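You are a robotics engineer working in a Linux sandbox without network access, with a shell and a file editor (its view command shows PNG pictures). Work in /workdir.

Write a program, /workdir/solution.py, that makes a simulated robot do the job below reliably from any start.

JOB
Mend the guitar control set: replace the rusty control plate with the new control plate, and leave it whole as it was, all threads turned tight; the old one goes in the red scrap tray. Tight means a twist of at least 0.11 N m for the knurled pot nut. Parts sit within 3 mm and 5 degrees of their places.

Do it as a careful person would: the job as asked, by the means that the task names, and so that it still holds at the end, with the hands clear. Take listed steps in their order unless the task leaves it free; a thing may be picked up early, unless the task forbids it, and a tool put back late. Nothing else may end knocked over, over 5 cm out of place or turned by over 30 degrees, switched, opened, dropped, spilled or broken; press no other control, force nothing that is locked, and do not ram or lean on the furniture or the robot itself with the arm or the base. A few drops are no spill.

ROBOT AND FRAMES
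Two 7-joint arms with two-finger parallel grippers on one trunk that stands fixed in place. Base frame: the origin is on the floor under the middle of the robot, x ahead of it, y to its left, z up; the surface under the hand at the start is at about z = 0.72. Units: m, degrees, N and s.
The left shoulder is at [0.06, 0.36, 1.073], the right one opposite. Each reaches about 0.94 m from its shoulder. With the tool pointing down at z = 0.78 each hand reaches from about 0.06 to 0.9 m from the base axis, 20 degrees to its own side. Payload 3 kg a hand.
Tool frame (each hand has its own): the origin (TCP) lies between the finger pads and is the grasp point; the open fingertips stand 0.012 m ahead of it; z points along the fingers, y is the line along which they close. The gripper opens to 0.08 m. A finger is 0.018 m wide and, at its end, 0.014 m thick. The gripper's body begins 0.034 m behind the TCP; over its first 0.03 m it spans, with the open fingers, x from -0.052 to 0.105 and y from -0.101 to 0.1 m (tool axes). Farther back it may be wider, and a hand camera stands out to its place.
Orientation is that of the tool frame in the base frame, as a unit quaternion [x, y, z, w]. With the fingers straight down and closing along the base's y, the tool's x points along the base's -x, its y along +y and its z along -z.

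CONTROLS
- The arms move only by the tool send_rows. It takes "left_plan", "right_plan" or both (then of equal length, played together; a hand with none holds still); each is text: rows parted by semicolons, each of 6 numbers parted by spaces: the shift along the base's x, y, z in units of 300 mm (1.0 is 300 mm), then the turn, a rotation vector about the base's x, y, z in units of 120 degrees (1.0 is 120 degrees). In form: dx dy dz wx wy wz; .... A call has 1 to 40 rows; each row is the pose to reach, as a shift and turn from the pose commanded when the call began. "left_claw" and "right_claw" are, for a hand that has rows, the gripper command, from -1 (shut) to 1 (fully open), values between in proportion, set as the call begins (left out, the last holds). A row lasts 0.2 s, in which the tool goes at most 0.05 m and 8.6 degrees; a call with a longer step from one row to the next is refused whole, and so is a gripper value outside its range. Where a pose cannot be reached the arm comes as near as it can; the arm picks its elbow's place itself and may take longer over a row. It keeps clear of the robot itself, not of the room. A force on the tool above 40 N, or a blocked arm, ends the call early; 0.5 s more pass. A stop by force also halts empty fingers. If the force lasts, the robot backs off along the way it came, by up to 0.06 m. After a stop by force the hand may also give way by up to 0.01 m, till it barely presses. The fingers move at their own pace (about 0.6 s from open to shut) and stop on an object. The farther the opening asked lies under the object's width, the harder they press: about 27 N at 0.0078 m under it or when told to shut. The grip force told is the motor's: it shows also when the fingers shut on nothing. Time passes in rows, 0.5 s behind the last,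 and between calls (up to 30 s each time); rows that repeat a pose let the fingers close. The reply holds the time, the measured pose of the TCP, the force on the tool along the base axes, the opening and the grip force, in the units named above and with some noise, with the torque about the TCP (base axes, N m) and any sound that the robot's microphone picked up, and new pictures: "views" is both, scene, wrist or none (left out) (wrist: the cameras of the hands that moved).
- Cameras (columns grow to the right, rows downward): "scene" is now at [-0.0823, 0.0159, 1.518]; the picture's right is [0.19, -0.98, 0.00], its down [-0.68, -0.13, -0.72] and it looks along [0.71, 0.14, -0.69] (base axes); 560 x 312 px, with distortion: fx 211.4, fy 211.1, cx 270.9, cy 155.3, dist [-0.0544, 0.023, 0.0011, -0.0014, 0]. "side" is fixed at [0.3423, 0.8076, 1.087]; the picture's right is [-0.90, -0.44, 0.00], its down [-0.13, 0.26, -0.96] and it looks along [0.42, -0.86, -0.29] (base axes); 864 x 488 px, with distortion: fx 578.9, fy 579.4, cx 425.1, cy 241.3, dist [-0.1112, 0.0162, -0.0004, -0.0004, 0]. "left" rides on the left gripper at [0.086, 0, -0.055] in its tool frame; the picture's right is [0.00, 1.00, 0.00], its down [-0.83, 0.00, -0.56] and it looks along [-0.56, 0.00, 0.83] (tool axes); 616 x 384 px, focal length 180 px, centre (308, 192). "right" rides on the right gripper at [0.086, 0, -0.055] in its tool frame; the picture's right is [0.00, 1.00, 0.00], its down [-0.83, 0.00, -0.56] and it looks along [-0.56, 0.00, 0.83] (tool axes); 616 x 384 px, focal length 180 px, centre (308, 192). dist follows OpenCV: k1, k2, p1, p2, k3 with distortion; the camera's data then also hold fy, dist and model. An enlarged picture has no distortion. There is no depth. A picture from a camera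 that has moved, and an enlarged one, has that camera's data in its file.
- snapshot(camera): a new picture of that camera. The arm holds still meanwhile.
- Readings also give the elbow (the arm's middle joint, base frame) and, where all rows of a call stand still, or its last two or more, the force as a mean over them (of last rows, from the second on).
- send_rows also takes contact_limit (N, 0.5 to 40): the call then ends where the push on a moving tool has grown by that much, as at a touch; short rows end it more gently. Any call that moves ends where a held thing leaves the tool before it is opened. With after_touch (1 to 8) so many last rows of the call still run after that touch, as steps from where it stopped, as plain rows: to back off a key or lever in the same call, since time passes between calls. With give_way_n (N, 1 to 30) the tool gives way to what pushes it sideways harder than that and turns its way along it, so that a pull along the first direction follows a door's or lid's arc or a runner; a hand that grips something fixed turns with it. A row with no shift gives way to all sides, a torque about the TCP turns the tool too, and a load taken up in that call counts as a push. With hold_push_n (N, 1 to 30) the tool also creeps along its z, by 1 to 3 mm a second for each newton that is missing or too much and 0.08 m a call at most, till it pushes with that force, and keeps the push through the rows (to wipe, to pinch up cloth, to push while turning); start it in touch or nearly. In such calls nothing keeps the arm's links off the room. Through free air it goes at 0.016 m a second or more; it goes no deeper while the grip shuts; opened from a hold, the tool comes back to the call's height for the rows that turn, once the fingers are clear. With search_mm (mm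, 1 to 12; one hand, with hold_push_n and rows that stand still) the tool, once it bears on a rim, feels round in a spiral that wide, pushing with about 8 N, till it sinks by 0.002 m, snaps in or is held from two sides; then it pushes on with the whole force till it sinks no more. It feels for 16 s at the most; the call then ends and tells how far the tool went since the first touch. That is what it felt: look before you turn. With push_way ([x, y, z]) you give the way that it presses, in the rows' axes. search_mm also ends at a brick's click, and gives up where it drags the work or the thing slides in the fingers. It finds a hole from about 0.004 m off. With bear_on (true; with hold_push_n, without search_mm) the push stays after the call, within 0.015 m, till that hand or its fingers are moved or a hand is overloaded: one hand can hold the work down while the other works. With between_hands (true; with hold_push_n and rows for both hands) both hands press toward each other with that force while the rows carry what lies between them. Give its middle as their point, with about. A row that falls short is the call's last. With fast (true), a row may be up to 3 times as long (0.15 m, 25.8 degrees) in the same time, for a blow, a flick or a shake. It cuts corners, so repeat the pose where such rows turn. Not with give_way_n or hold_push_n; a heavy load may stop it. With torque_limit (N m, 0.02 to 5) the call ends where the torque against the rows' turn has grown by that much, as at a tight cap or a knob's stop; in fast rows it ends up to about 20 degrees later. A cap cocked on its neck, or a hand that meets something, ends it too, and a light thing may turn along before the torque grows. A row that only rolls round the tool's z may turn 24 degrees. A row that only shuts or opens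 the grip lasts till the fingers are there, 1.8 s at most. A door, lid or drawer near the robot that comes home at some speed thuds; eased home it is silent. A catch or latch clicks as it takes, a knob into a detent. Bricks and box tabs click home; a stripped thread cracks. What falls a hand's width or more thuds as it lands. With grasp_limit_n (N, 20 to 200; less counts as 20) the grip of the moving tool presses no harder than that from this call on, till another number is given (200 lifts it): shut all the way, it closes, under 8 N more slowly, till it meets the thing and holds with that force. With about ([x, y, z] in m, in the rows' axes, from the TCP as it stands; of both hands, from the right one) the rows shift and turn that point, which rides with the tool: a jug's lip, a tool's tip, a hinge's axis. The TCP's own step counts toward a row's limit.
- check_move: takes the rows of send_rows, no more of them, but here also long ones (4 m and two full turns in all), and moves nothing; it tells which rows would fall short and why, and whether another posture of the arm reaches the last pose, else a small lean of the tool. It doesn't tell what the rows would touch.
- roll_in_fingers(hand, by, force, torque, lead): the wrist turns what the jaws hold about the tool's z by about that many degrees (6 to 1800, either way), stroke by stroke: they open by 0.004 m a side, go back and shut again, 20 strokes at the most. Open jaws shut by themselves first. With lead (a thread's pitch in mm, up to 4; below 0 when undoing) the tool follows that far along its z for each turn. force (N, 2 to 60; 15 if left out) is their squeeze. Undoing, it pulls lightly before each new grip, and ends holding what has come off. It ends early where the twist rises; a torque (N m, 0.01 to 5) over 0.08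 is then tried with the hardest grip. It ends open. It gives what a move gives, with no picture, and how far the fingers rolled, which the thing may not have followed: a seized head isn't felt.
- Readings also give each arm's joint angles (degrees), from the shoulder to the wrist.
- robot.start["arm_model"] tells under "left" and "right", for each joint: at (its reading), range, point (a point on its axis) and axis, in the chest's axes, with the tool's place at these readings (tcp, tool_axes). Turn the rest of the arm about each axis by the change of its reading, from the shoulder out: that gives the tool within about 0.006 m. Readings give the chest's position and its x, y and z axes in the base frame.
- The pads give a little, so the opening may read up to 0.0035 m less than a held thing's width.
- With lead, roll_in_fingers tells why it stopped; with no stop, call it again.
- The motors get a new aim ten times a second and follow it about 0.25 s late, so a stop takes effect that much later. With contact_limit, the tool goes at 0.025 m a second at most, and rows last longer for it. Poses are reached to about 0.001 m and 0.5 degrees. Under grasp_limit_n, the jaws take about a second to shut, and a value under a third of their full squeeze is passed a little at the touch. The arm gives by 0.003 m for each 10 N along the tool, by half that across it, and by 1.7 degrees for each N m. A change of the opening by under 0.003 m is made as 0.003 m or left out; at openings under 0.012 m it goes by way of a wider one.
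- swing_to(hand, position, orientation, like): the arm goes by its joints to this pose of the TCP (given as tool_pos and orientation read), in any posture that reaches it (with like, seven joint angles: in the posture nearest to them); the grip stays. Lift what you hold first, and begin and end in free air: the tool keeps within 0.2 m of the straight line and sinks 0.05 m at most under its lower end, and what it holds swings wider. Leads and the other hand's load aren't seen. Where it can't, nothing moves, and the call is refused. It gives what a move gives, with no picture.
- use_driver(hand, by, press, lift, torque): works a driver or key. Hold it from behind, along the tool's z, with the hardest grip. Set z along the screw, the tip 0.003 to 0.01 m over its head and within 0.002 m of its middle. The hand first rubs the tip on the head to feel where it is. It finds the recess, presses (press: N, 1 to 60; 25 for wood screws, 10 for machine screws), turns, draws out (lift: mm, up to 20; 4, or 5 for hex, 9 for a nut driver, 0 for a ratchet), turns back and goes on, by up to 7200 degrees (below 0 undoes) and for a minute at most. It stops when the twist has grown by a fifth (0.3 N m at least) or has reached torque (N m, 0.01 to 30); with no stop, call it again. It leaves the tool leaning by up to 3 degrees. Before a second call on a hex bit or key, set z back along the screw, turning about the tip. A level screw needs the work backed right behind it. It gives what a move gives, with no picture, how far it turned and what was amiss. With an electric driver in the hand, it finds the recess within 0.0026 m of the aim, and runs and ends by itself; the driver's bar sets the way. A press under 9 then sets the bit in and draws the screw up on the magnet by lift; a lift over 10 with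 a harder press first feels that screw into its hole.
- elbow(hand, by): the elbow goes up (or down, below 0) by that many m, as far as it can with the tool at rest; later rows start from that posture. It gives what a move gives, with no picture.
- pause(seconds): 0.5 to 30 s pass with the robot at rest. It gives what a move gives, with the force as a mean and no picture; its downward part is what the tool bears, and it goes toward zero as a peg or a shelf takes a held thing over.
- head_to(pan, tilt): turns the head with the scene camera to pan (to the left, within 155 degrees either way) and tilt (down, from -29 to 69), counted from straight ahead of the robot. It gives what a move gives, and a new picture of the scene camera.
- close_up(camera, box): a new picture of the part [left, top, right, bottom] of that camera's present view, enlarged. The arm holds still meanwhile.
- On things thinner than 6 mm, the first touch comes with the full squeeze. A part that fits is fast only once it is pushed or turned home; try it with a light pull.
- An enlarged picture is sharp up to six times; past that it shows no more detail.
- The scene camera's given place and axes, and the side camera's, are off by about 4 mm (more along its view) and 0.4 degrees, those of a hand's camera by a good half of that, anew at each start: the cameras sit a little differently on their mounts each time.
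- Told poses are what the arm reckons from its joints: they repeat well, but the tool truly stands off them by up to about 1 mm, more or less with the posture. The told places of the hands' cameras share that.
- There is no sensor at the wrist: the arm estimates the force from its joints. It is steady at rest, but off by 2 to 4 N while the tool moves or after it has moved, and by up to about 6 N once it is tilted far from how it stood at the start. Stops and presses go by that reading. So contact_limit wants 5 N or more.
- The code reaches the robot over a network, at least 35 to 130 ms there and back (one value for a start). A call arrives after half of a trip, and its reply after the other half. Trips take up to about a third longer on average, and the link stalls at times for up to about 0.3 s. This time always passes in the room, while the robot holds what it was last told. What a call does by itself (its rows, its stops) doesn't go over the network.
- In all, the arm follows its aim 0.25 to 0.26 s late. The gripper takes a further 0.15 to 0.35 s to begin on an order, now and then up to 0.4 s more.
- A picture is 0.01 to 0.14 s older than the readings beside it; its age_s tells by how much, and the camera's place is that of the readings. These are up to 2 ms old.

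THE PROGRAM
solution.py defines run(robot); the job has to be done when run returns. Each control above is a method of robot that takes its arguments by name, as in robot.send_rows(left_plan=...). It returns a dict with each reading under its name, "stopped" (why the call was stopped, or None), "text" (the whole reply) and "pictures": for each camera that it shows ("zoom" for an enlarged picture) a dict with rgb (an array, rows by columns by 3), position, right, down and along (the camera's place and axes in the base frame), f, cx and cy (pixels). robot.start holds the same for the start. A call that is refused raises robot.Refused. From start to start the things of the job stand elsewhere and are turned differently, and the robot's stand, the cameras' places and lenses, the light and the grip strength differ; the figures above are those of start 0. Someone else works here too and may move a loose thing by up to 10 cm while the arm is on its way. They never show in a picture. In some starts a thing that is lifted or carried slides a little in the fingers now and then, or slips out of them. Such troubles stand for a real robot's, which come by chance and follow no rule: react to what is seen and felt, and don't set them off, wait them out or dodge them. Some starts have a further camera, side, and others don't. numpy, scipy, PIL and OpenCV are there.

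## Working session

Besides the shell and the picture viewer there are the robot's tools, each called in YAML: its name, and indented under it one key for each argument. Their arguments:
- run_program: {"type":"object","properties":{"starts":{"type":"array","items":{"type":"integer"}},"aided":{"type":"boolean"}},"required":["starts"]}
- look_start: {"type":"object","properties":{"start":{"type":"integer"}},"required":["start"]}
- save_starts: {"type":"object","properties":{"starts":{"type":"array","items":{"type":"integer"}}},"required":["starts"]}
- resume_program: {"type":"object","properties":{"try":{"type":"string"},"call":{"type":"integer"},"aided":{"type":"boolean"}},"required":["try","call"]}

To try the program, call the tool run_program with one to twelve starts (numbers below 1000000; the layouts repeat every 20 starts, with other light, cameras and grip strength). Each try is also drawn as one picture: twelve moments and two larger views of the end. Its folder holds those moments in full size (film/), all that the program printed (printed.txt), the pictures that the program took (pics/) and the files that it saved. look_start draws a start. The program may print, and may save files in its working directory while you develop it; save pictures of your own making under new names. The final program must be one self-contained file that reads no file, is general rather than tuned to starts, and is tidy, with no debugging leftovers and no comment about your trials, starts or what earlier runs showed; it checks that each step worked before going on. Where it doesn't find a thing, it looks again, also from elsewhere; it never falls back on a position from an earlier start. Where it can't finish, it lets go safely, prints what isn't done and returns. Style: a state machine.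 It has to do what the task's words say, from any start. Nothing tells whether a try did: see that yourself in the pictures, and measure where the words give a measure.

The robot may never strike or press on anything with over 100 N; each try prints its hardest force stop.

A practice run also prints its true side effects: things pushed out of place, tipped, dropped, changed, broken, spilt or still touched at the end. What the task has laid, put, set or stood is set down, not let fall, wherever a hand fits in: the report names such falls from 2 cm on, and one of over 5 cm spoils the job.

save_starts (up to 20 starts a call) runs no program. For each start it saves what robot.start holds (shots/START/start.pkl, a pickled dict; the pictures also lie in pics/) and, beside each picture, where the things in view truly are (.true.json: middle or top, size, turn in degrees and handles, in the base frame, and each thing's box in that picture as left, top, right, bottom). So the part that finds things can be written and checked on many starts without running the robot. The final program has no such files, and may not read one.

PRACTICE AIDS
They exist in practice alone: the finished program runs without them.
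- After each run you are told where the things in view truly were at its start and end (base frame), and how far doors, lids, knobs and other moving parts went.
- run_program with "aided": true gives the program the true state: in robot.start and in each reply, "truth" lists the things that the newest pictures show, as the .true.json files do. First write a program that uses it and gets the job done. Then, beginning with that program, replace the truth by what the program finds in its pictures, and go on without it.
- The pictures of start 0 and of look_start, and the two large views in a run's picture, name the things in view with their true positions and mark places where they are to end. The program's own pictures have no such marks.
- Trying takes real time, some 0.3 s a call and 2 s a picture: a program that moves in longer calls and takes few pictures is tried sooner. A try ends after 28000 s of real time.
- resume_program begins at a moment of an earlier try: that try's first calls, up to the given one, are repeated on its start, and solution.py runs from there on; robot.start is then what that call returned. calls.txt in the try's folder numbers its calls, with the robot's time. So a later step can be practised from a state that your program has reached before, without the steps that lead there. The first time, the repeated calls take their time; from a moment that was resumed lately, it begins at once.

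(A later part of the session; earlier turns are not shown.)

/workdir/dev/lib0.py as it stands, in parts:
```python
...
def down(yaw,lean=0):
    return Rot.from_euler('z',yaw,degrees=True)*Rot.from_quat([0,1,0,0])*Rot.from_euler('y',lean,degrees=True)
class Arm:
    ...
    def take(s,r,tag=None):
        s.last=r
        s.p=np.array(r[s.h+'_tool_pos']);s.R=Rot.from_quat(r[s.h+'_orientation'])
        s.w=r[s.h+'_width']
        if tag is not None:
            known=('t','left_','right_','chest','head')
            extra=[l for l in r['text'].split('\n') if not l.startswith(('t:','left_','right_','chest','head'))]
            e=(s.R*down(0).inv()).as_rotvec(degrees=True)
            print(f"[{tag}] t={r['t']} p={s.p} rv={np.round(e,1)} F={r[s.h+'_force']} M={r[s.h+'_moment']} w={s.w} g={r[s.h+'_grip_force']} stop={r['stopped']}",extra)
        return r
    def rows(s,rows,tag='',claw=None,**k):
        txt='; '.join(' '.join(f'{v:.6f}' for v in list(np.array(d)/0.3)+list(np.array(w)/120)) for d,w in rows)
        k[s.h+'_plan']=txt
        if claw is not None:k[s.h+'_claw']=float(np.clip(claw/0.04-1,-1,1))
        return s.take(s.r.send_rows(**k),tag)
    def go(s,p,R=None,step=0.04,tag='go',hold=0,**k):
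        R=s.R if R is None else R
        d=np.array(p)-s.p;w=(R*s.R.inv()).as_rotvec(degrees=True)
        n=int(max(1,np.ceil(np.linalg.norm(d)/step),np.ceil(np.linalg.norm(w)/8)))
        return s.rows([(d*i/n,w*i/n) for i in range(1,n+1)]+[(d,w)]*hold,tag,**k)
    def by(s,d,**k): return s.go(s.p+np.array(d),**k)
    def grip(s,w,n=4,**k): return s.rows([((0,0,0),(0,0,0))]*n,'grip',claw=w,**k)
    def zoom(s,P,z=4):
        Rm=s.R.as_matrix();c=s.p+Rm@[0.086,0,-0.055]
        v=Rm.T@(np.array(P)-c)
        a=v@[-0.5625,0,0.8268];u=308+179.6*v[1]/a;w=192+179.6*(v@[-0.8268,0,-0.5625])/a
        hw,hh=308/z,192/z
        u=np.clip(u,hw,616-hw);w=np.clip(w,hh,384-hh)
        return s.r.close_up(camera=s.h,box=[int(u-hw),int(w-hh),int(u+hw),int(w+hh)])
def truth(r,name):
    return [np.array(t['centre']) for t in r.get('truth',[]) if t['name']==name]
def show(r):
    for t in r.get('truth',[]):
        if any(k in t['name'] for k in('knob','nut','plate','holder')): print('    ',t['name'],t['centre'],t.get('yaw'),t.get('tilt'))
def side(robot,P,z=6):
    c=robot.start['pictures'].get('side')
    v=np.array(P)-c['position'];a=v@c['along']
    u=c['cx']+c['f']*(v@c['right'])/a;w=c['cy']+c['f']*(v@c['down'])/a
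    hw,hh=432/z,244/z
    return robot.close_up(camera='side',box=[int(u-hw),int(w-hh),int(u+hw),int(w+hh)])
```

run_program:
  starts: [2]
  aided: true

```text
start 2: the program ran to its end; ended at 19 s after 21 calls; force stops 0; side effects: cp knob1 is still touched; picture: runs/003_start2/film.png
truly, at the start (base frame, m): new control plate middle [0.545, 0.165, 0.739], turned -90.0 degrees; knurled pot nut middle [0.585, -0.034, 0.775], turned -90.0 degrees; knurled control knob middle [0.585, -0.034, 0.79], turned -90.0 degrees; knurled pot nut middle [0.585, -0.088, 0.775], turned -90.0 degrees; knurled control knob middle [0.585, -0.088, 0.79], turned -90.0 degrees; rusty control plate middle [0.585, -0.03, 0.771], turned -90.0 degrees; scrap tray top [0.595, -0.23, 0.733], turned -90.0 degrees; red scrap tray middle [0.595, -0.23, 0.74], turned -90.0 degrees; harness holder middle [0.585, -0.03, 0.761], turned -90.0 degrees; repair parts board middle [0.595, -0.03, 0.729], turned -90.0 degrees; blue flannel middle [0.73, -0.451, 0.737], its own corners [[0.7, -0.378, 0.721], [0.656, -0.479, 0.722], [0.753, -0.547, 0.727], [0.804, -0.371, 0.723]], 30% lying open; repair leaflet middle [0.844, -0.12, 0.853], turned -89.0 degrees; red tape gun middle [0.93, 0.396, 0.749], turned -90.0 degrees
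truly, at the end (base frame, m): new control plate middle [0.545, 0.165, 0.739], turned -90.0 degrees; knurled pot nut middle [0.585, -0.034, 0.775], turned -90.0 degrees; knurled control knob middle [0.585, -0.034, 0.79], turned -90.0 degrees; knurled pot nut middle [0.585, -0.088, 0.775], turned -90.0 degrees; knurled control knob middle [0.585, -0.089, 0.825], turned -90.0 degrees; rusty control plate middle [0.585, -0.031, 0.771], turned -90.0 degrees; scrap tray top [0.595, -0.23, 0.733], turned -90.0 degrees; harness holder middle [0.585, -0.03, 0.761], turned -90.0 degrees; repair parts board middle [0.595, -0.03, 0.729], turned -90.0 degrees; red scrap tray middle [0.595, -0.23, 0.74], turned -90.0 degrees; repair leaflet middle [0.844, -0.12, 0.853], turned -89.0 degrees; blue flannel middle [0.73, -0.451, 0.737], its own corners [[0.7, -0.378, 0.721], [0.656, -0.479, 0.722], [0.753, -0.547, 0.727], [0.804, -0.371, 0.723]], 30% lying open; red tape gun middle [0.93, 0.396, 0.749], turned -90.0 degrees
] rv=[0.  0.  0.1] F=[-0.4, 0.1, -6.5] M=[0.16, -0.14, -0.14] w=0.0187 g=26.0 stop=None ["right joints allow a turn about the tool's z of: [130.0, -270.0]"]
[pull] t=9.4 p=[ 0.5857 -0.0879  0.7975] rv=[0.  0.  0.1] F=[-0.3, -1.1, -0.2] M=[0.12, -0.01, -0.06] w=0.0187 g=25.7 stop=None ["right joints allow a turn about the tool's z of: [130.0, -270.0]", 'heard: pop']
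[pull] t=10.8 p=[ 0.5855 -0.088   0.8002] rv=[0.  0.  0.1] F=[-1.0, -0.6, -1.8] M=[0.05, -0.09, -0.08] w=0.0187 g=25.9 stop=None ["right joints allow a turn about the tool's z of: [130.0, -270.0]"]
[pull] t=12.1 p=[ 0.5854 -0.0878  0.8013] rv=[0.  0.  0.1] F=[-1.3, -1.5, -2.6] M=[0.16, -0.11, -0.08] w=0.0187 g=25.6 stop=None ["right joints allow a turn about the tool's z of: [130.0, -270.0]"]
[pull] t=13.5 p=[ 0.5854 -0.0881  0.8037] rv=[0.  0.  0.1] F=[-0.6, -1.1, -3.1] M=[0.13, 0.02, -0.11] w=0.0187 g=25.6 stop=None ["right joints allow a turn about the tool's z of: [130.0, -270.0]"]
[pull] t=14.8 p=[ 0.5851 -0.0883  0.806 ] rv=[0.  0.  0.1] F=[-0.2, -2.0, -3.1] M=[0.14, 0.0, -0.07] w=0.0187 g=25.8 stop=None ["right joints allow a turn about the tool's z of: [130.0, -270.0]"]
[pull] t=16.2 p=[ 0.5852 -0.088   0.8083] rv=[0.  0.  0.1] F=[-0.6, -1.3, -2.2] M=[0.07, -0.03, -0.03] w=0.0187 g=26.2 stop=None ["right joints allow a turn about the tool's z of: [130.0, -270.0]"]
[pull] t=17.5 p=[ 0.5854 -0.0883  0.8094] rv=[0.  0.  0.1] F=[-0.6, -2.2, -3.1] M=[0.18, -0.04, -0.05] w=0.0187 g=25.6 stop=None ["right joints allow a turn about the tool's z of: [130.0, -270.0]"]
     new control plate [0.545, 0.165, 0.739] -90.0 0
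     knurled pot nut [0.585, -0.034, 0.775] -90.0 0
     knurled control knob [0.585, -0.034, 0.79] -90.0 0
     knurled pot nut [0.585, -0.088, 0.775] -90.0 0
     knurled control knob [0.585, -0.089, 0.805] -90.0 0
     rusty control plate [0.585, -0.031, 0.771] -90.0 0
     harness holder [0.585, -0.03, 0.761] -90.0 0
[go] t=18.8 p=[ 0.585  -0.0883  0.8294] rv=[0.  0.  0.1] F=[0.9, -0.2, -2.2] M=[-0.01, 0.05, -0.11] w=0.0187 g=26.2 stop=None ["right joints allow a turn about the tool's z of: [130.0, -270.0]"]
     new control plate [0.545, 0.165, 0.739] -90.0 0
     knurled pot nut [0.585, -0.034, 0.775] -90.0 0
     knurled control knob [0.585, -0.034, 0.79] -90.0 0
     knurled pot nut [0.585, -0.088, 0.775] -90.0 0
     knurled control knob [0.585, -0.089, 0.825] -90.0 0
     rusty control plate [0.585, -0.031, 0.771] -90.0 0
     harness holder [0.585, -0.03, 0.761] -90.0 0
```

```bash
cd /workdir; d=$(ls -d runs/* | tail -1); cat $d/printed.txt; ls $d/pics/*.png
```

```text
[go] t=2.2 p=[ 0.585  -0.0884  0.8699] rv=[-0.1  0.   0. ] F=[-0.8, -0.7, -0.3] M=[0.12, -0.09, -0.04] w=0.0401 g=0.1 stop=None ["right joints allow a turn about the tool's z of: [130.0, -270.0]"]
[go] t=3.2 p=[ 0.585  -0.0875  0.8201] rv=[0.  0.  0.1] F=[-0.7, -1.3, -0.6] M=[0.17, -0.07, -0.07] w=0.0401 g=0.0 stop=None ["right joints allow a turn about the tool's z of: [130.0, -270.0]"]
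[go] t=4.8 p=[ 0.5856 -0.0883  0.7944] rv=[0.  0.  0.1] F=[-1.2, -0.8, -0.7] M=[0.17, -0.14, -0.13] w=0.0401 g=0.1 stop=None ["right joints allow a turn about the tool's z of: [130.0, -270.0]"]
[grip] t=6.5 p=[ 0.5855 -0.0881  0.7943] rv=[0.  0.  0.1] F=[-1.2, 0.0, -1.0] M=[0.14, -0.11, -0.13] w=0.0187 g=26.1 stop=None ["right joints allow a turn about the tool's z of: [130.0, -270.0]"]
[pull] t=8.1 p=[ 0.5855 -0.0881  0.7944] rv=[0.  0.  0.1] F=[-0.4, 0.1, -6.5] M=[0.16, -0.14, -0.14] w=0.0187 g=26.0 stop=None ["right joints allow a turn about the tool's z of: [130.0, -270.0]"]
[pull] t=9.4 p=[ 0.5857 -0.0879  0.7975] rv=[0.  0.  0.1] F=[-0.3, -1.1, -0.2] M=[0.12, -0.01, -0.06] w=0.0187 g=25.7 stop=None ["right joints allow a turn about the tool's z of: [130.0, -270.0]", 'heard: pop']
[pull] t=10.8 p=[ 0.5855 -0.088   0.8002] rv=[0.  0.  0.1] F=[-1.0, -0.6, -1.8] M=[0.05, -0.09, -0.08] w=0.0187 g=25.9 stop=None ["right joints allow a turn about the tool's z of: [130.0, -270.0]"]
[pull] t=12.1 p=[ 0.5854 -0.0878  0.8013] rv=[0.  0.  0.1] F=[-1.3, -1.5, -2.6] M=[0.16, -0.11, -0.08] w=0.0187 g=25.6 stop=None ["right joints allow a turn about the tool's z of: [130.0, -270.0]"]
[pull] t=13.5 p=[ 0.5854 -0.0881  0.8037] rv=[0.  0.  0.1] F=[-0.6, -1.1, -3.1] M=[0.13, 0.02, -0.11] w=0.0187 g=25.6 stop=None ["right joints allow a turn about the tool's z of: [130.0, -270.0]"]
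[pull] t=14.8 p=[ 0.5851 -0.0883  0.806 ] rv=[0.  0.  0.1] F=[-0.2, -2.0, -3.1] M=[0.14, 0.0, -0.07] w=0.0187 g=25.8 stop=None ["right joints allow a turn about the tool's z of: [130.0, -270.0]"]
[pull] t=16.2 p=[ 0.5852 -0.088   0.8083] rv=[0.  0.  0.1] F=[-0.6, -1.3, -2.2] M=[0.07, -0.03, -0.03] w=0.0187 g=26.2 stop=None ["right joints allow a turn about the tool's z of: [130.0, -270.0]"]
[pull] t=17.5 p=[ 0.5854 -0.0883  0.8094] rv=[0.  0.  0.1] F=[-0.6, -2.2, -3.1] M=[0.18, -0.04, -0.05] w=0.0187 g=25.6 stop=None ["right joints allow a turn about the tool's z of: [130.0, -270.0]"]
     new control plate [0.545, 0.165, 0.739] -90.0 0
     knurled pot nut [0.585, -0.034, 0.775] -90.0 0
     knurled control knob [0.585, -0.034, 0.79] -90.0 0
     knurled pot nut [0.585, -0.088, 0.775] -90.0 0
     knurled control knob [0.585, -0.089, 0.805] -90.0 0
     rusty control plate [0.585, -0.031, 0.771] -90.0 0
     harness holder [0.585, -0.03, 0.761] -90.0 0
[go] t=18.8 p=[ 0.585  -0.0883  0.8294] rv=[0.  0.  0.1] F=[0.9, -0.2, -2.2] M=[-0.01, 0.05, -0.11] w=0.0187 g=26.2 stop=None ["right joints allow a turn about the tool's z of: [130.0, -270.0]"]
     new control plate [0.545, 0.165, 0.739] -90.0 0
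     knurled pot nut [0.585, -0.034, 0.775] -90.0 0
     knurled control knob [0.585, -0.034, 0.79] -90.0 0
     knurled pot nut [0.585, -0.088, 0.775] -90.0 0
     knurled control knob [0.585, -0.089, 0.825] -90.0 0
     rusty control plate [0.585, -0.031, 0.771] -90.0 0
     harness holder [0.585, -0.03, 0.761] -90.0 0
runs/003_start2/pics/000_left.png
runs/003_start2/pics/000_right.png
runs/003_start2/pics/000_scene.png
runs/003_start2/pics/000_side.png
runs/003_start2/pics/002_zoom.png
runs/003_start2/pics/007_right.png
runs/003_start2/pics/008_zoom.png
runs/003_start2/pics/009_zoom.png
runs/003_start2/pics/020_zoom.png
runs/003_start2/pics/022_zoom.png
runs/003_start2/pics/023_zoom.png
runs/003_start2/pics/024_zoom.png
```

```bash
cd /workdir; cat > dev/mont.py <<'E'
import sys,glob,os
from PIL import Image,ImageDraw
def mont(files,out,n=3,w=520):
    h=int(w*384/616)
    im=Image.new('RGB',(w*n,h*((len(files)+n-1)//n)))
    for i,f in enumerate(files):
        a=Image.open(f).convert('RGB');a.thumbnail((w,h),Image.LANCZOS)
        ImageDraw.Draw(a).text((3,3),os.path.basename(f),fill=(255,255,0))
        im.paste(a,((i%n)*w,(i//n)*h))
    im.save(out)
if __name__=='__main__':
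    n=int(sys.argv[1]);w=int(sys.argv[2])
    mont(sys.argv[3:],'/tmp/m.png',n,w)
E
python3 dev/mont.py 3 600 runs/003_start2/pics/{002_zoom,007_right,008_zoom,022_zoom,023_zoom,024_zoom}.png
```

```text
(no output)
```

View /tmp/m.png

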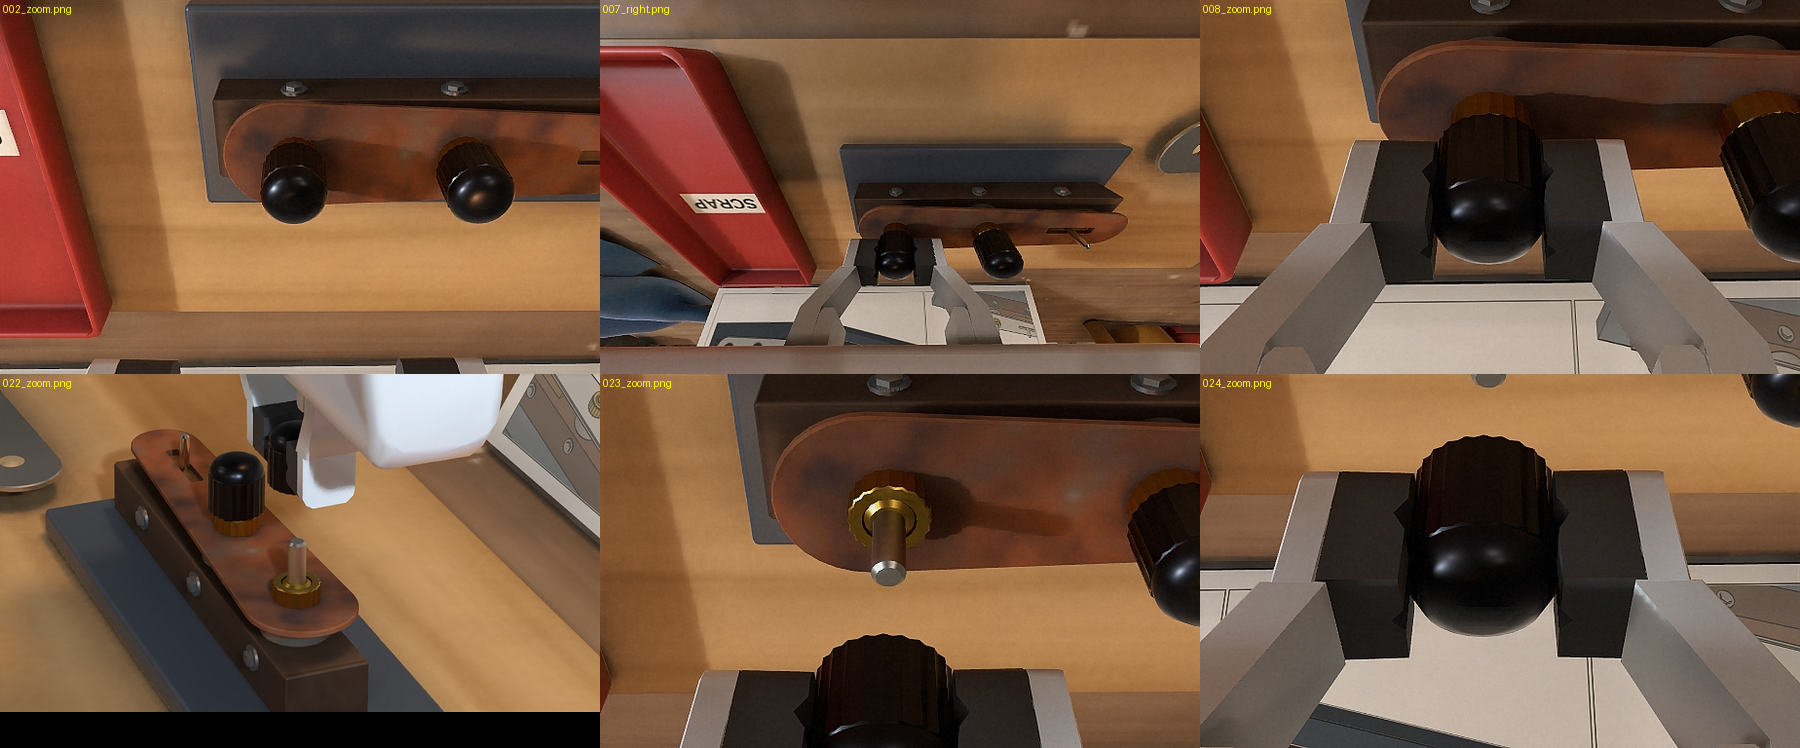

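```bash
cd /workdir/dev; sed -i "s/if not l.startswith(('t:','left_','right_','chest','head'))/if not l.startswith(('t:','left_','right_','chest','head','right j','left j'))/" lib0.py; cat > e2.py <<'E'
def run(robot):
    A=Arm(robot,'right')
    K=sorted(truth(robot.start,'knurled control knob'),key=lambda p:p[1])
    for i,k in enumerate(K):
        A.go(k+[0,0,0.05],down(0),claw=0.04,tag=None)
        A.go(k+[0,0,0.004],step=0.01,tag=None)
        A.grip(0.0)
        A.by([0,0,0.04],step=0.004)
        q=np.array([k[0]-0.068,k[1]+(0.04 if i else -0.0),0.729+0.014])
        A.go([q[0],q[1],A.p[2]],tag=None)
        A.go(q+[0,0,0.006],step=0.02,tag=None)
        A.go(q-[0,0,0.003],step=0.001,contact_limit=5,tag='set')
        A.grip(0.04)
        A.by([0,0,0.09],tag=None)
    k=K[0]
    A.go([k[0],k[1],0.82],claw=0.03)
    r=A.zoom([k[0],k[1],0.775],4);show(r)
    A.go([k[0],k[1],0.79],step=0.01)
    A.go([k[0],k[1],0.775],step=0.001,contact_limit=5,tag='touch')
    A.rows([((0,0,0),(0,0,0))]*3,'still')
    A.by([0,0,0.0015],hold=2)
    side(robot,k)
    for j in range(3):
        r=A.take(robot.roll_in_fingers(hand='right',by=-720,force=30,lead=-1.0),'roll')
        r=side(robot,k);show(r)
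        A.zoom([k[0],k[1],0.775],5)
        if A.w<0.017:break
E
cat lib0.py e2.py > ../solution.py
```

```text
(no output)
```

run_program:
  starts: [2]
  aided: true

```text
start 2: the program ran to its end; ended at 206 s after 34 calls; force stops 0; side effects: none; picture: runs/004_start2/film.png
truly, at the start (base frame, m): new control plate middle [0.545, 0.165, 0.739], turned -90.0 degrees; knurled pot nut middle [0.585, -0.034, 0.775], turned -90.0 degrees; knurled control knob middle [0.585, -0.034, 0.79], turned -90.0 degrees; knurled pot nut middle [0.585, -0.088, 0.775], turned -90.0 degrees; knurled control knob middle [0.585, -0.088, 0.79], turned -90.0 degrees; rusty control plate middle [0.585, -0.03, 0.771], turned -90.0 degrees; scrap tray top [0.595, -0.23, 0.733], turned -90.0 degrees; red scrap tray middle [0.595, -0.23, 0.74], turned -90.0 degrees; harness holder middle [0.585, -0.03, 0.761], turned -90.0 degrees; repair parts board middle [0.595, -0.03, 0.729], turned -90.0 degrees; blue flannel middle [0.73, -0.451, 0.737], its own corners [[0.7, -0.378, 0.721], [0.656, -0.479, 0.722], [0.753, -0.547, 0.727], [0.804, -0.371, 0.723]], 30% lying open; repair leaflet middle [0.844, -0.12, 0.853], turned -89.0 degrees; red tape gun middle [0.93, 0.396, 0.749], turned -90.0 degrees
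truly, at the end (base frame, m): new control plate middle [0.545, 0.165, 0.739], turned -90.0 degrees; knurled pot nut middle [0.583, -0.034, 0.775], turned -91.0 degrees; knurled control knob middle [0.517, 0.006, 0.739], turned -90.0 degrees; knurled pot nut middle [0.583, -0.088, 0.78], turned -113.0 degrees; knurled control knob middle [0.517, -0.089, 0.739], turned -90.0 degrees; rusty control plate middle [0.583, -0.031, 0.771], turned -91.0 degrees; scrap tray top [0.595, -0.23, 0.733], turned -90.0 degrees; harness holder middle [0.583, -0.03, 0.761], turned -91.0 degrees; repair parts board middle [0.595, -0.03, 0.729], turned -90.0 degrees; red scrap tray middle [0.595, -0.23, 0.74], turned -90.0 degrees; repair leaflet middle [0.844, -0.12, 0.853], turned -89.0 degrees; blue flannel middle [0.73, -0.451, 0.737], its own corners [[0.7, -0.378, 0.721], [0.656, -0.479, 0.722], [0.753, -0.547, 0.727], [0.804, -0.371, 0.723]], 30% lying open; red tape gun middle [0.93, 0.396, 0.749], turned -90.0 degrees
] t=32.9 p=[ 0.5854 -0.0879  0.7906] rv=[0.  0.  0.1] F=[-1.9, -0.7, 0.8] M=[0.09, -0.28, -0.05] w=0.0298 g=0.0 stop=None []
[touch] t=35.5 p=[ 0.5849 -0.088   0.7848] rv=[0.  0.  0.1] F=[-0.9, -0.4, -0.7] M=[0.06, -0.12, 0.01] w=0.0298 g=0.0 stop=stopped in row 10 (right hand): the force on the tool changed by as much as was asked; the commanded pose now lies on the row's line, as far along as the tool got ["stopped in row 10 (right hand): the force on the tool changed by as much as was asked; the commanded pose now lies on the row's line, as far along as the tool got"]
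[still] t=36.6 p=[ 0.585  -0.0879  0.7848] rv=[0.  0.  0.1] F=[-0.9, -0.4, -0.6] M=[0.06, -0.11, 0.03] w=0.0298 g=0.1 stop=None []
[go] t=37.8 p=[ 0.5853 -0.088   0.7856] rv=[0.  0.  0.1] F=[-1.6, -0.7, -1.1] M=[0.07, -0.18, -0.02] w=0.0298 g=0.0 stop=None []
[roll] t=88.5 p=[ 0.5838 -0.0878  0.7874] rv=[   0.4   -0.5 -179.5] F=[-0.8, -2.1, -2.3] M=[0.31, -0.02, -0.04] w=0.025 g=0.0 stop=None ['fingers rolled: -720.0', 'strokes: 5']
     new control plate [0.545, 0.165, 0.739] -90.0 0
     knurled pot nut [0.584, -0.034, 0.775] -90.0 0
     knurled control knob [0.517, 0.006, 0.739] -90.0 0
     knurled pot nut [0.584, -0.088, 0.777] -91.0 0
     knurled control knob [0.517, -0.089, 0.739] -90.0 0
     rusty control plate [0.584, -0.031, 0.771] -90.0 0
     harness holder [0.584, -0.03, 0.761] -90.0 0
[roll] t=147.5 p=[ 0.583  -0.0879  0.7897] rv=[   0.7   -0.9 -179.4] F=[-1.0, -1.0, -3.5] M=[0.21, -0.22, -0.09] w=0.025 g=0.0 stop=None ['fingers rolled: -720.0', 'strokes: 5']
     new control plate [0.545, 0.165, 0.739] -90.0 0
     knurled pot nut [0.584, -0.035, 0.775] -90.0 0
     knurled control knob [0.517, 0.006, 0.739] -90.0 0
     knurled pot nut [0.584, -0.089, 0.779] -94.0 0
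     knurled control knob [0.517, -0.089, 0.739] -90.0 0
     rusty control plate [0.584, -0.031, 0.771] -90.0 0
     harness holder [0.584, -0.031, 0.761] -90.0 0
[roll] t=206.3 p=[ 0.583  -0.0878  0.7926] rv=[   1.8   -0.7 -179.6] F=[-1.8, -2.0, -1.4] M=[0.06, -0.18, -0.15] w=0.025 g=0.0 stop=None ['fingers rolled: -720.0', 'strokes: 5']
     new control plate [0.545, 0.165, 0.739] -90.0 0
     knurled pot nut [0.583, -0.034, 0.775] -91.0 0
     knurled control knob [0.517, 0.006, 0.739] -90.0 0
     knurled pot nut [0.583, -0.088, 0.78] -113.0 0
     knurled control knob [0.517, -0.089, 0.739] -90.0 0
     rusty control plate [0.583, -0.031, 0.771] -91.0 0
     harness holder [0.583, -0.03, 0.761] -91.0 0
```

```bash
cd /workdir; d=$(ls -d runs/* | tail -1); head -32 $d/printed.txt; python3 dev/mont.py 3 600 $d/pics/*zoom.png
```

```text
[grip] t=5.5 p=[ 0.585  -0.0876  0.7941] rv=[0.  0.  0.1] F=[0.4, -0.4, -0.5] M=[0.18, 0.1, -0.08] w=0.0187 g=25.8 stop=None []
[go] t=8.2 p=[ 0.5853 -0.0881  0.8342] rv=[0.  0.  0.1] F=[-1.1, -0.8, -1.8] M=[0.23, -0.03, -0.22] w=0.0187 g=26.2 stop=None ['heard: pop']
[set] t=12.9 p=[ 0.5175 -0.0883  0.7434] rv=[0.  0.  0.1] F=[-1.3, -0.7, -0.7] M=[0.16, -0.1, -0.19] w=0.0187 g=25.2 stop=stopped in row 8 (right hand): the force on the tool changed by as much as was asked; the commanded pose now lies on the row's line, as far along as the tool got ["stopped in row 8 (right hand): the force on the tool changed by as much as was asked; the commanded pose now lies on the row's line, as far along as the tool got"]
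[grip] t=14.7 p=[ 0.5174 -0.0883  0.7434] rv=[0.  0.  0.1] F=[-1.3, -0.7, -0.7] M=[0.15, -0.09, -0.19] w=0.0398 g=0.1 stop=None []
[grip] t=20.3 p=[ 0.5844 -0.0336  0.7944] rv=[0.  0.  0.1] F=[0.4, -1.4, -0.6] M=[0.02, 0.04, -0.09] w=0.0187 g=25.5 stop=None []
[go] t=23.1 p=[ 0.5846 -0.0337  0.8341] rv=[0.  0.  0.1] F=[0.0, -0.5, -3.1] M=[-0.01, 0.03, -0.12] w=0.0187 g=25.5 stop=None ['heard: pop']
[set] t=27.6 p=[0.5168 0.0066 0.7439] rv=[0.  0.  0.1] F=[-1.9, -1.8, -0.2] M=[0.17, -0.24, -0.1] w=0.0187 g=25.7 stop=stopped in row 7 (right hand): the force on the tool changed by as much as was asked; the commanded pose now lies on the row's line, as far along as the tool got ["stopped in row 7 (right hand): the force on the tool changed by as much as was asked; the commanded pose now lies on the row's line, as far along as the tool got"]
[grip] t=29.3 p=[0.5168 0.0067 0.7439] rv=[0.  0.  0.1] F=[-2.0, -1.8, -0.3] M=[0.18, -0.25, -0.11] w=0.0398 g=0.0 stop=None []
[go] t=31.6 p=[ 0.5842 -0.0883  0.8194] rv=[0.1 0.1 0.2] F=[-1.7, -0.1, -2.2] M=[0.12, -0.21, -0.13] w=0.0298 g=0.1 stop=None []
     new control plate [0.545, 0.165, 0.739] -90.0 0
     knurled pot nut [0.585, -0.034, 0.775] -90.0 0
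     knurled control knob [0.517, 0.006, 0.739] -90.0 0
     knurled pot nut [0.585, -0.088, 0.775] -90.0 0
     knurled control knob [0.517, -0.089, 0.739] -90.0 0
     rusty control plate [0.585, -0.03, 0.771] -90.0 0
     harness holder [0.585, -0.03, 0.761] -90.0 0
[go] t=32.9 p=[ 0.5854 -0.0879  0.7906] rv=[0.  0.  0.1] F=[-1.9, -0.7, 0.8] M=[0.09, -0.28, -0.05] w=0.0298 g=0.0 stop=None []
[touch] t=35.5 p=[ 0.5849 -0.088   0.7848] rv=[0.  0.  0.1] F=[-0.9, -0.4, -0.7] M=[0.06, -0.12, 0.01] w=0.0298 g=0.0 stop=stopped in row 10 (right hand): the force on the tool changed by as much as was asked; the commanded pose now lies on the row's line, as far along as the tool got ["stopped in row 10 (right hand): the force on the tool changed by as much as was asked; the commanded pose now lies on the row's line, as far along as the tool got"]
[still] t=36.6 p=[ 0.585  -0.0879  0.7848] rv=[0.  0.  0.1] F=[-0.9, -0.4, -0.6] M=[0.06, -0.11, 0.03] w=0.0298 g=0.1 stop=None []
[go] t=37.8 p=[ 0.5853 -0.088   0.7856] rv=[0.  0.  0.1] F=[-1.6, -0.7, -1.1] M=[0.07, -0.18, -0.02] w=0.0298 g=0.0 stop=None []
[roll] t=88.5 p=[ 0.5838 -0.0878  0.7874] rv=[   0.4   -0.5 -179.5] F=[-0.8, -2.1, -2.3] M=[0.31, -0.02, -0.04] w=0.025 g=0.0 stop=None ['fingers rolled: -720.0', 'strokes: 5']
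     new control plate [0.545, 0.165, 0.739] -90.0 0
     knurled pot nut [0.584, -0.034, 0.775] -90.0 0
     knurled control knob [0.517, 0.006, 0.739] -90.0 0
     knurled pot nut [0.584, -0.088, 0.777] -91.0 0
     knurled control knob [0.517, -0.089, 0.739] -90.0 0
     rusty control plate [0.584, -0.031, 0.771] -90.0 0
     harness holder [0.584, -0.03, 0.761] -90.0 0
[roll] t=147.5 p=[ 0.583  -0.0879  0.7897] rv=[   0.7   -0.9 -179.4] F=[-1.0, -1.0, -3.5] M=[0.21, -0.22, -0.09] w=0.025 g=0.0 stop=None ['fingers rolled: -720.0', 'strokes: 5']
     new control plate [0.545, 0.165, 0.739] -90.0 0
     knurled pot nut [0.584, -0.035, 0.775] -90.0 0
     knurled control knob [0.517, 0.006, 0.739] -90.0 0
```

View /tmp/m.png

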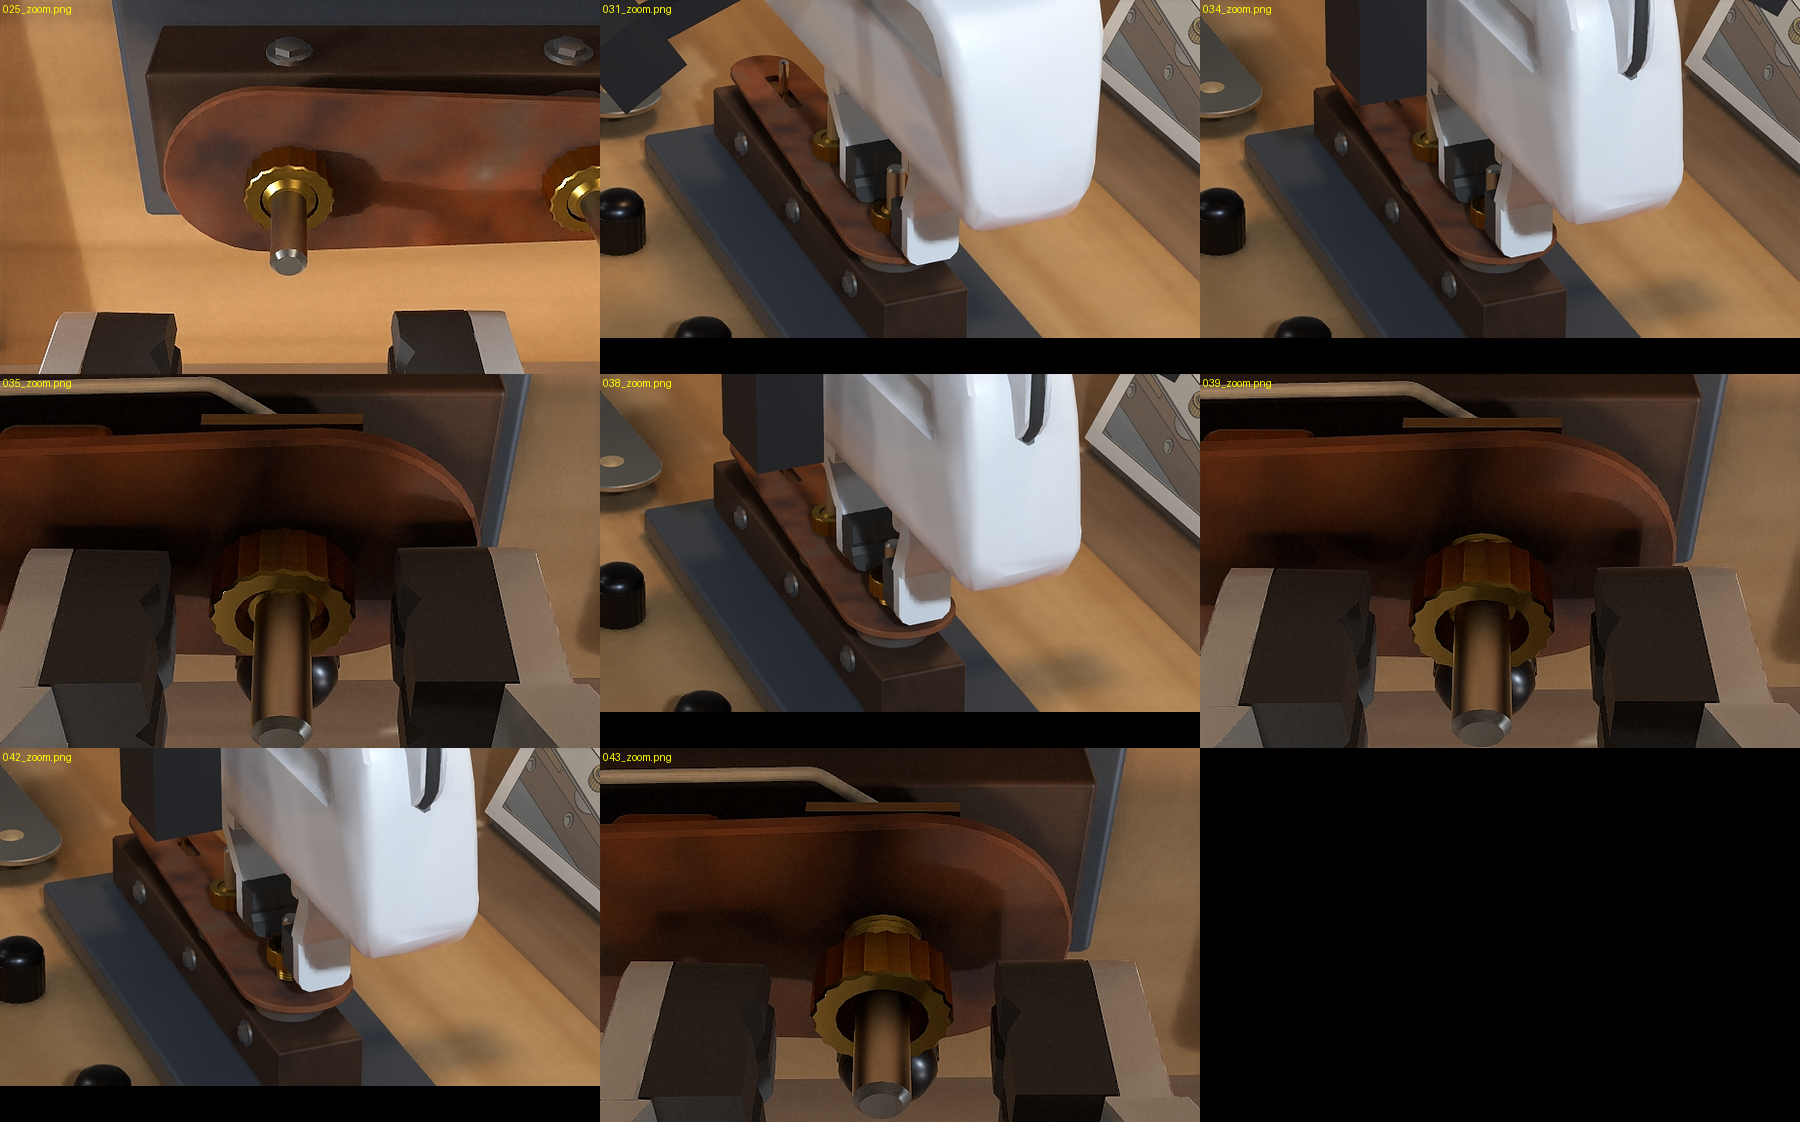

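```bash
cd /workdir; cat > /tmp/b.py <<'E'
import pickle,numpy as np,cv2
from scipy.spatial.transform import Rotation as Rot
np.set_printoptions(precision=2,suppress=True,linewidth=160)
rows=[]
for s in range(20):
    st=pickle.load(open(f'shots/{s}/start.pkl','rb'))
    o=[]
    for h in('left','right'):
        c=st['pictures'][h];R=np.array(st['arm_model'][h]['tool_axes']).T
        off=R.T@(np.array(c['position'])-st[h+'_tool_pos'])
        M=R.T@np.array([c['right'],c['down'],c['along']]).T
        M0=np.array([[0,1,0],[-.8268,0,-.5625],[-.5625,0,.8268]]).T
        o+=[off*1000,Rot.from_matrix(M@M0.T).as_rotvec(degrees=True)]
    print(s,*o)
    if s<12: rows.append(cv2.resize(st['pictures']['right']['rgb'][230:360,170:260],None,fx=3,fy=3,interpolation=cv2.INTER_CUBIC))
im=np.vstack([np.hstack(rows[:6]),np.hstack(rows[6:])])
cv2.imwrite('/tmp/m.png',im[...,::-1])
E
python3 /tmp/b.py
```

```text
0 [ 85.09   0.24 -53.31] [ 0.01  0.01 -0.04] [ 87.09  -0.38 -54.51] [-0.   -0.01 -0.03]
1 [ 85.37   0.79 -52.89] [0.07 0.02 0.06] [ 86.01  -1.99 -54.45] [0.07 0.   0.06]
2 [ 85.99   0.48 -52.81] [-0.05 -0.12 -0.01] [ 84.28  -1.13 -54.43] [-0.03 -0.11 -0.  ]
3 [ 85.15   0.5  -53.29] [-0.02  0.01 -0.06] [ 87.19  -0.9  -54.51] [-0.02 -0.01 -0.07]
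4 [ 85.79   0.37 -53.32] [-0.01  0.05  0.08] [ 84.63  -0.78 -54.35] [-0.01  0.05  0.07]
5 [ 85.65   0.61 -52.98] [ 0.02 -0.04 -0.02] [ 84.8   -1.44 -54.59] [ 0.02 -0.01  0.01]
6 [ 85.27   0.81 -52.85] [-0.02  0.01 -0.03] [ 86.75  -1.19 -54.53] [-0.01 -0.   -0.02]
7 [ 84.85  -0.04 -52.82] [ 0.02 -0.08  0.07] [ 87.59  -0.19 -54.71] [ 0.03 -0.06  0.08]
8 [ 85.93  -0.17 -53.36] [ 0.03 -0.    0.04] [ 84.6    1.18 -54.69] [ 0.03 -0.02  0.05]
9 [ 85.63  -0.81 -52.86] [ 0.05  0.03 -0.08] [ 86.23   1.79 -54.56] [ 0.05  0.01 -0.08]
10 [ 84.73  -0.41 -52.85] [ 0.07  0.08 -0.  ] [ 87.38  -0.12 -54.53] [0.09 0.08 0.01]
11 [ 85.03   0.21 -52.95] [ 0.01  0.   -0.01] [ 87.16  -0.46 -54.46] [ 0.01  0.02 -0.02]
12 [ 85.81  -0.69 -53.08] [ 0.07 -0.05  0.01] [ 85.31   1.7  -54.48] [ 0.06 -0.04 -0.  ]
13 [ 85.19  -0.21 -53.12] [-0.01  0.01  0.07] [ 86.88   0.   -54.53] [-0.01 -0.01  0.07]
14 [ 85.05  -0.37 -52.89] [ 0.01  0.08 -0.04] [ 87.21   0.79 -54.79] [-0.    0.08 -0.04]
15 [ 84.91   0.22 -52.78] [0.02 0.06 0.03] [ 87.01  -0.79 -54.48] [0.01 0.05 0.05]
16 [ 86.19   0.38 -53.32] [ 0.05 -0.02  0.08] [ 84.58  -1.07 -54.43] [ 0.05 -0.02  0.1 ]
17 [ 85.81  -0.63 -53.29] [-0.03  0.05  0.  ] [ 84.92   1.14 -54.57] [-0.02  0.04  0.  ]
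18 [ 86.36   0.5  -53.16] [-0.12  0.04 -0.02] [ 84.53  -0.73 -54.45] [-0.08  0.03 -0.02]
19 [ 86.59   0.33 -52.82] [ 0.1  -0.01  0.05] [ 83.77  -0.59 -54.44] [0.09 0.   0.06]
```

View /tmp/m.png

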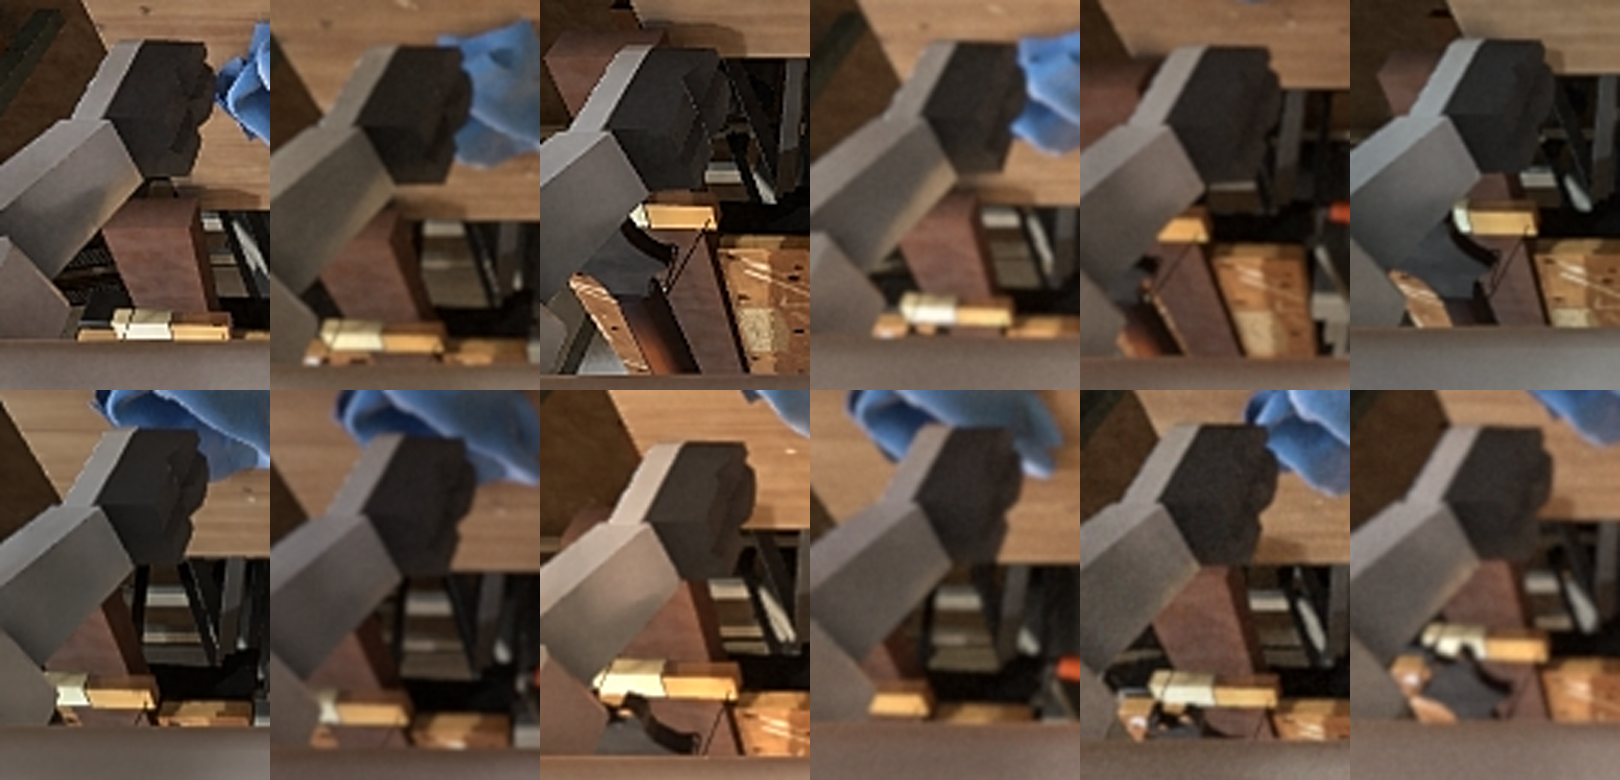

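```bash
cd /workdir; for n in 002 008 023 024; do cat runs/003_start2/pics/${n}_zoom.json; echo; done;  for n in 025 035 039 043; do cat runs/004_start2/pics/${n}_zoom.json; echo; done; sed -n 20,30p runs/004_start2/calls.txt | cut -c1-150
cd dev; cat > e3.py <<'E'
def roll(A,deg,step=22,tag=None,dz=0,**k):
    n=int(np.ceil(abs(deg)/step))
    return A.rows([((0,0,dz*i/n),(0,0,deg*i/n)) for i in range(1,n+1)]+[((0,0,dz),(0,0,deg))]*k.pop('hold',0),tag,**k)
def nut(robot,k):
    r=robot.pause(seconds=0.5)
    r=robot.close_up(camera='side',box=[0,0,864,488])
    for t in r['truth']:
        if ('nut' in t['name'] and abs(t['centre'][1]-k[1])<0.01) or 'holder' in t['name']: print('     ',t['name'],t['centre'],t['yaw'],t['tilt'])
def run(robot):
    A=Arm(robot,'right')
    k=np.array([0.585,-0.088,0.775])
    A.go([k[0],k[1],0.7856],down(-120),tag='pos',claw=0.026,hold=2)
    for j in range(3): roll(A,4,step=2,hold=3,tag='free+')
    for j in range(3): roll(A,-4,step=2,hold=3,tag='free-')
    for j in range(2): roll(A,4,step=2,hold=3,tag='free+')
    A.grip(0)
    for j in range(14):
        roll(A,2 if j<8 else 6,step=2,hold=3,tag='undo')
    nut(robot,k)
    roll(A,180,tag='undo',dz=0.0004,hold=3)
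    nut(robot,k)
    roll(A,-180,tag='do',dz=-0.0004,hold=3)
    for j in range(18):
        r=roll(A,-4,step=2,hold=3,tag='do')
        if j%4==1:nut(robot,k)
E
cat lib0.py e3.py > ../solution.py
```

```text
{"position": [0.5006, -0.0893, 0.9243], "right": [-0.0015, 1.0, -0.0012], "down": [0.8257, 0.002, 0.5641], "along": [0.5641, -0.0002, -0.8257], "f": 537.2, "cx": 308.0, "cy": 209.9, "age_s": 0.078}
{"position": [0.5012, -0.089, 0.8486], "right": [-0.002, 1.0, 0.0005], "down": [0.8252, 0.0014, 0.5649], "along": [0.5649, 0.0015, -0.8252], "f": 538.9, "cx": 309.5, "cy": -15.0, "age_s": 0.088}
{"position": [0.5006, -0.0895, 0.884], "right": [-0.0017, 1.0, 0.0004], "down": [0.8256, 0.0011, 0.5644], "along": [0.5644, 0.0013, -0.8256], "f": 718.6, "cx": 308.0, "cy": 92.0, "age_s": 0.081}
{"position": [0.5006, -0.0895, 0.884], "right": [-0.0017, 1.0, 0.0004], "down": [0.8255, 0.0011, 0.5644], "along": [0.5644, 0.0013, -0.8255], "f": 718.6, "cx": 308.0, "cy": -112.0, "age_s": 0.064}
{"position": [0.5001, -0.0902, 0.8739], "right": [-0.0021, 1.0, 0.0012], "down": [0.8263, 0.001, 0.5632], "along": [0.5632, 0.0022, -0.8263], "f": 718.6, "cx": 308.0, "cy": 108.0, "age_s": 0.077}
{"position": [0.6704, -0.0879, 0.8422], "right": [0.0065, -1.0, 0.0069], "down": [-0.8304, -0.0016, 0.5571], "along": [-0.5571, -0.0094, -0.8304], "f": 895.9, "cx": 310.5, "cy": -84.8, "age_s": 0.066}
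{"position": [0.6694, -0.0876, 0.8449], "right": [0.0098, -0.9999, 0.0105], "down": [-0.8328, -0.0024, 0.5535], "along": [-0.5535, -0.0142, -0.8327], "f": 895.9, "cx": 310.5, "cy": -64.8, "age_s": 0.085}
{"position": [0.669, -0.0883, 0.8485], "right": [0.0048, -1.0, 0.0075], "down": [-0.8384, 0.0001, 0.5451], "along": [-0.545, -0.009, -0.8384], "f": 895.9, "cx": 310.5, "cy": -44.9, "age_s": 0.094}
20 31.7 s close_up
21 32.9 s send_rows
22 35.5 s send_rows
23 36.6 s send_rows
24 37.8 s send_rows
25 37.8 s close_up
26 88.5 s roll_in_fingers
27 88.5 s close_up
28 88.6 s close_up
29 147.5 s roll_in_fingers
30 147.6 s close_up
```

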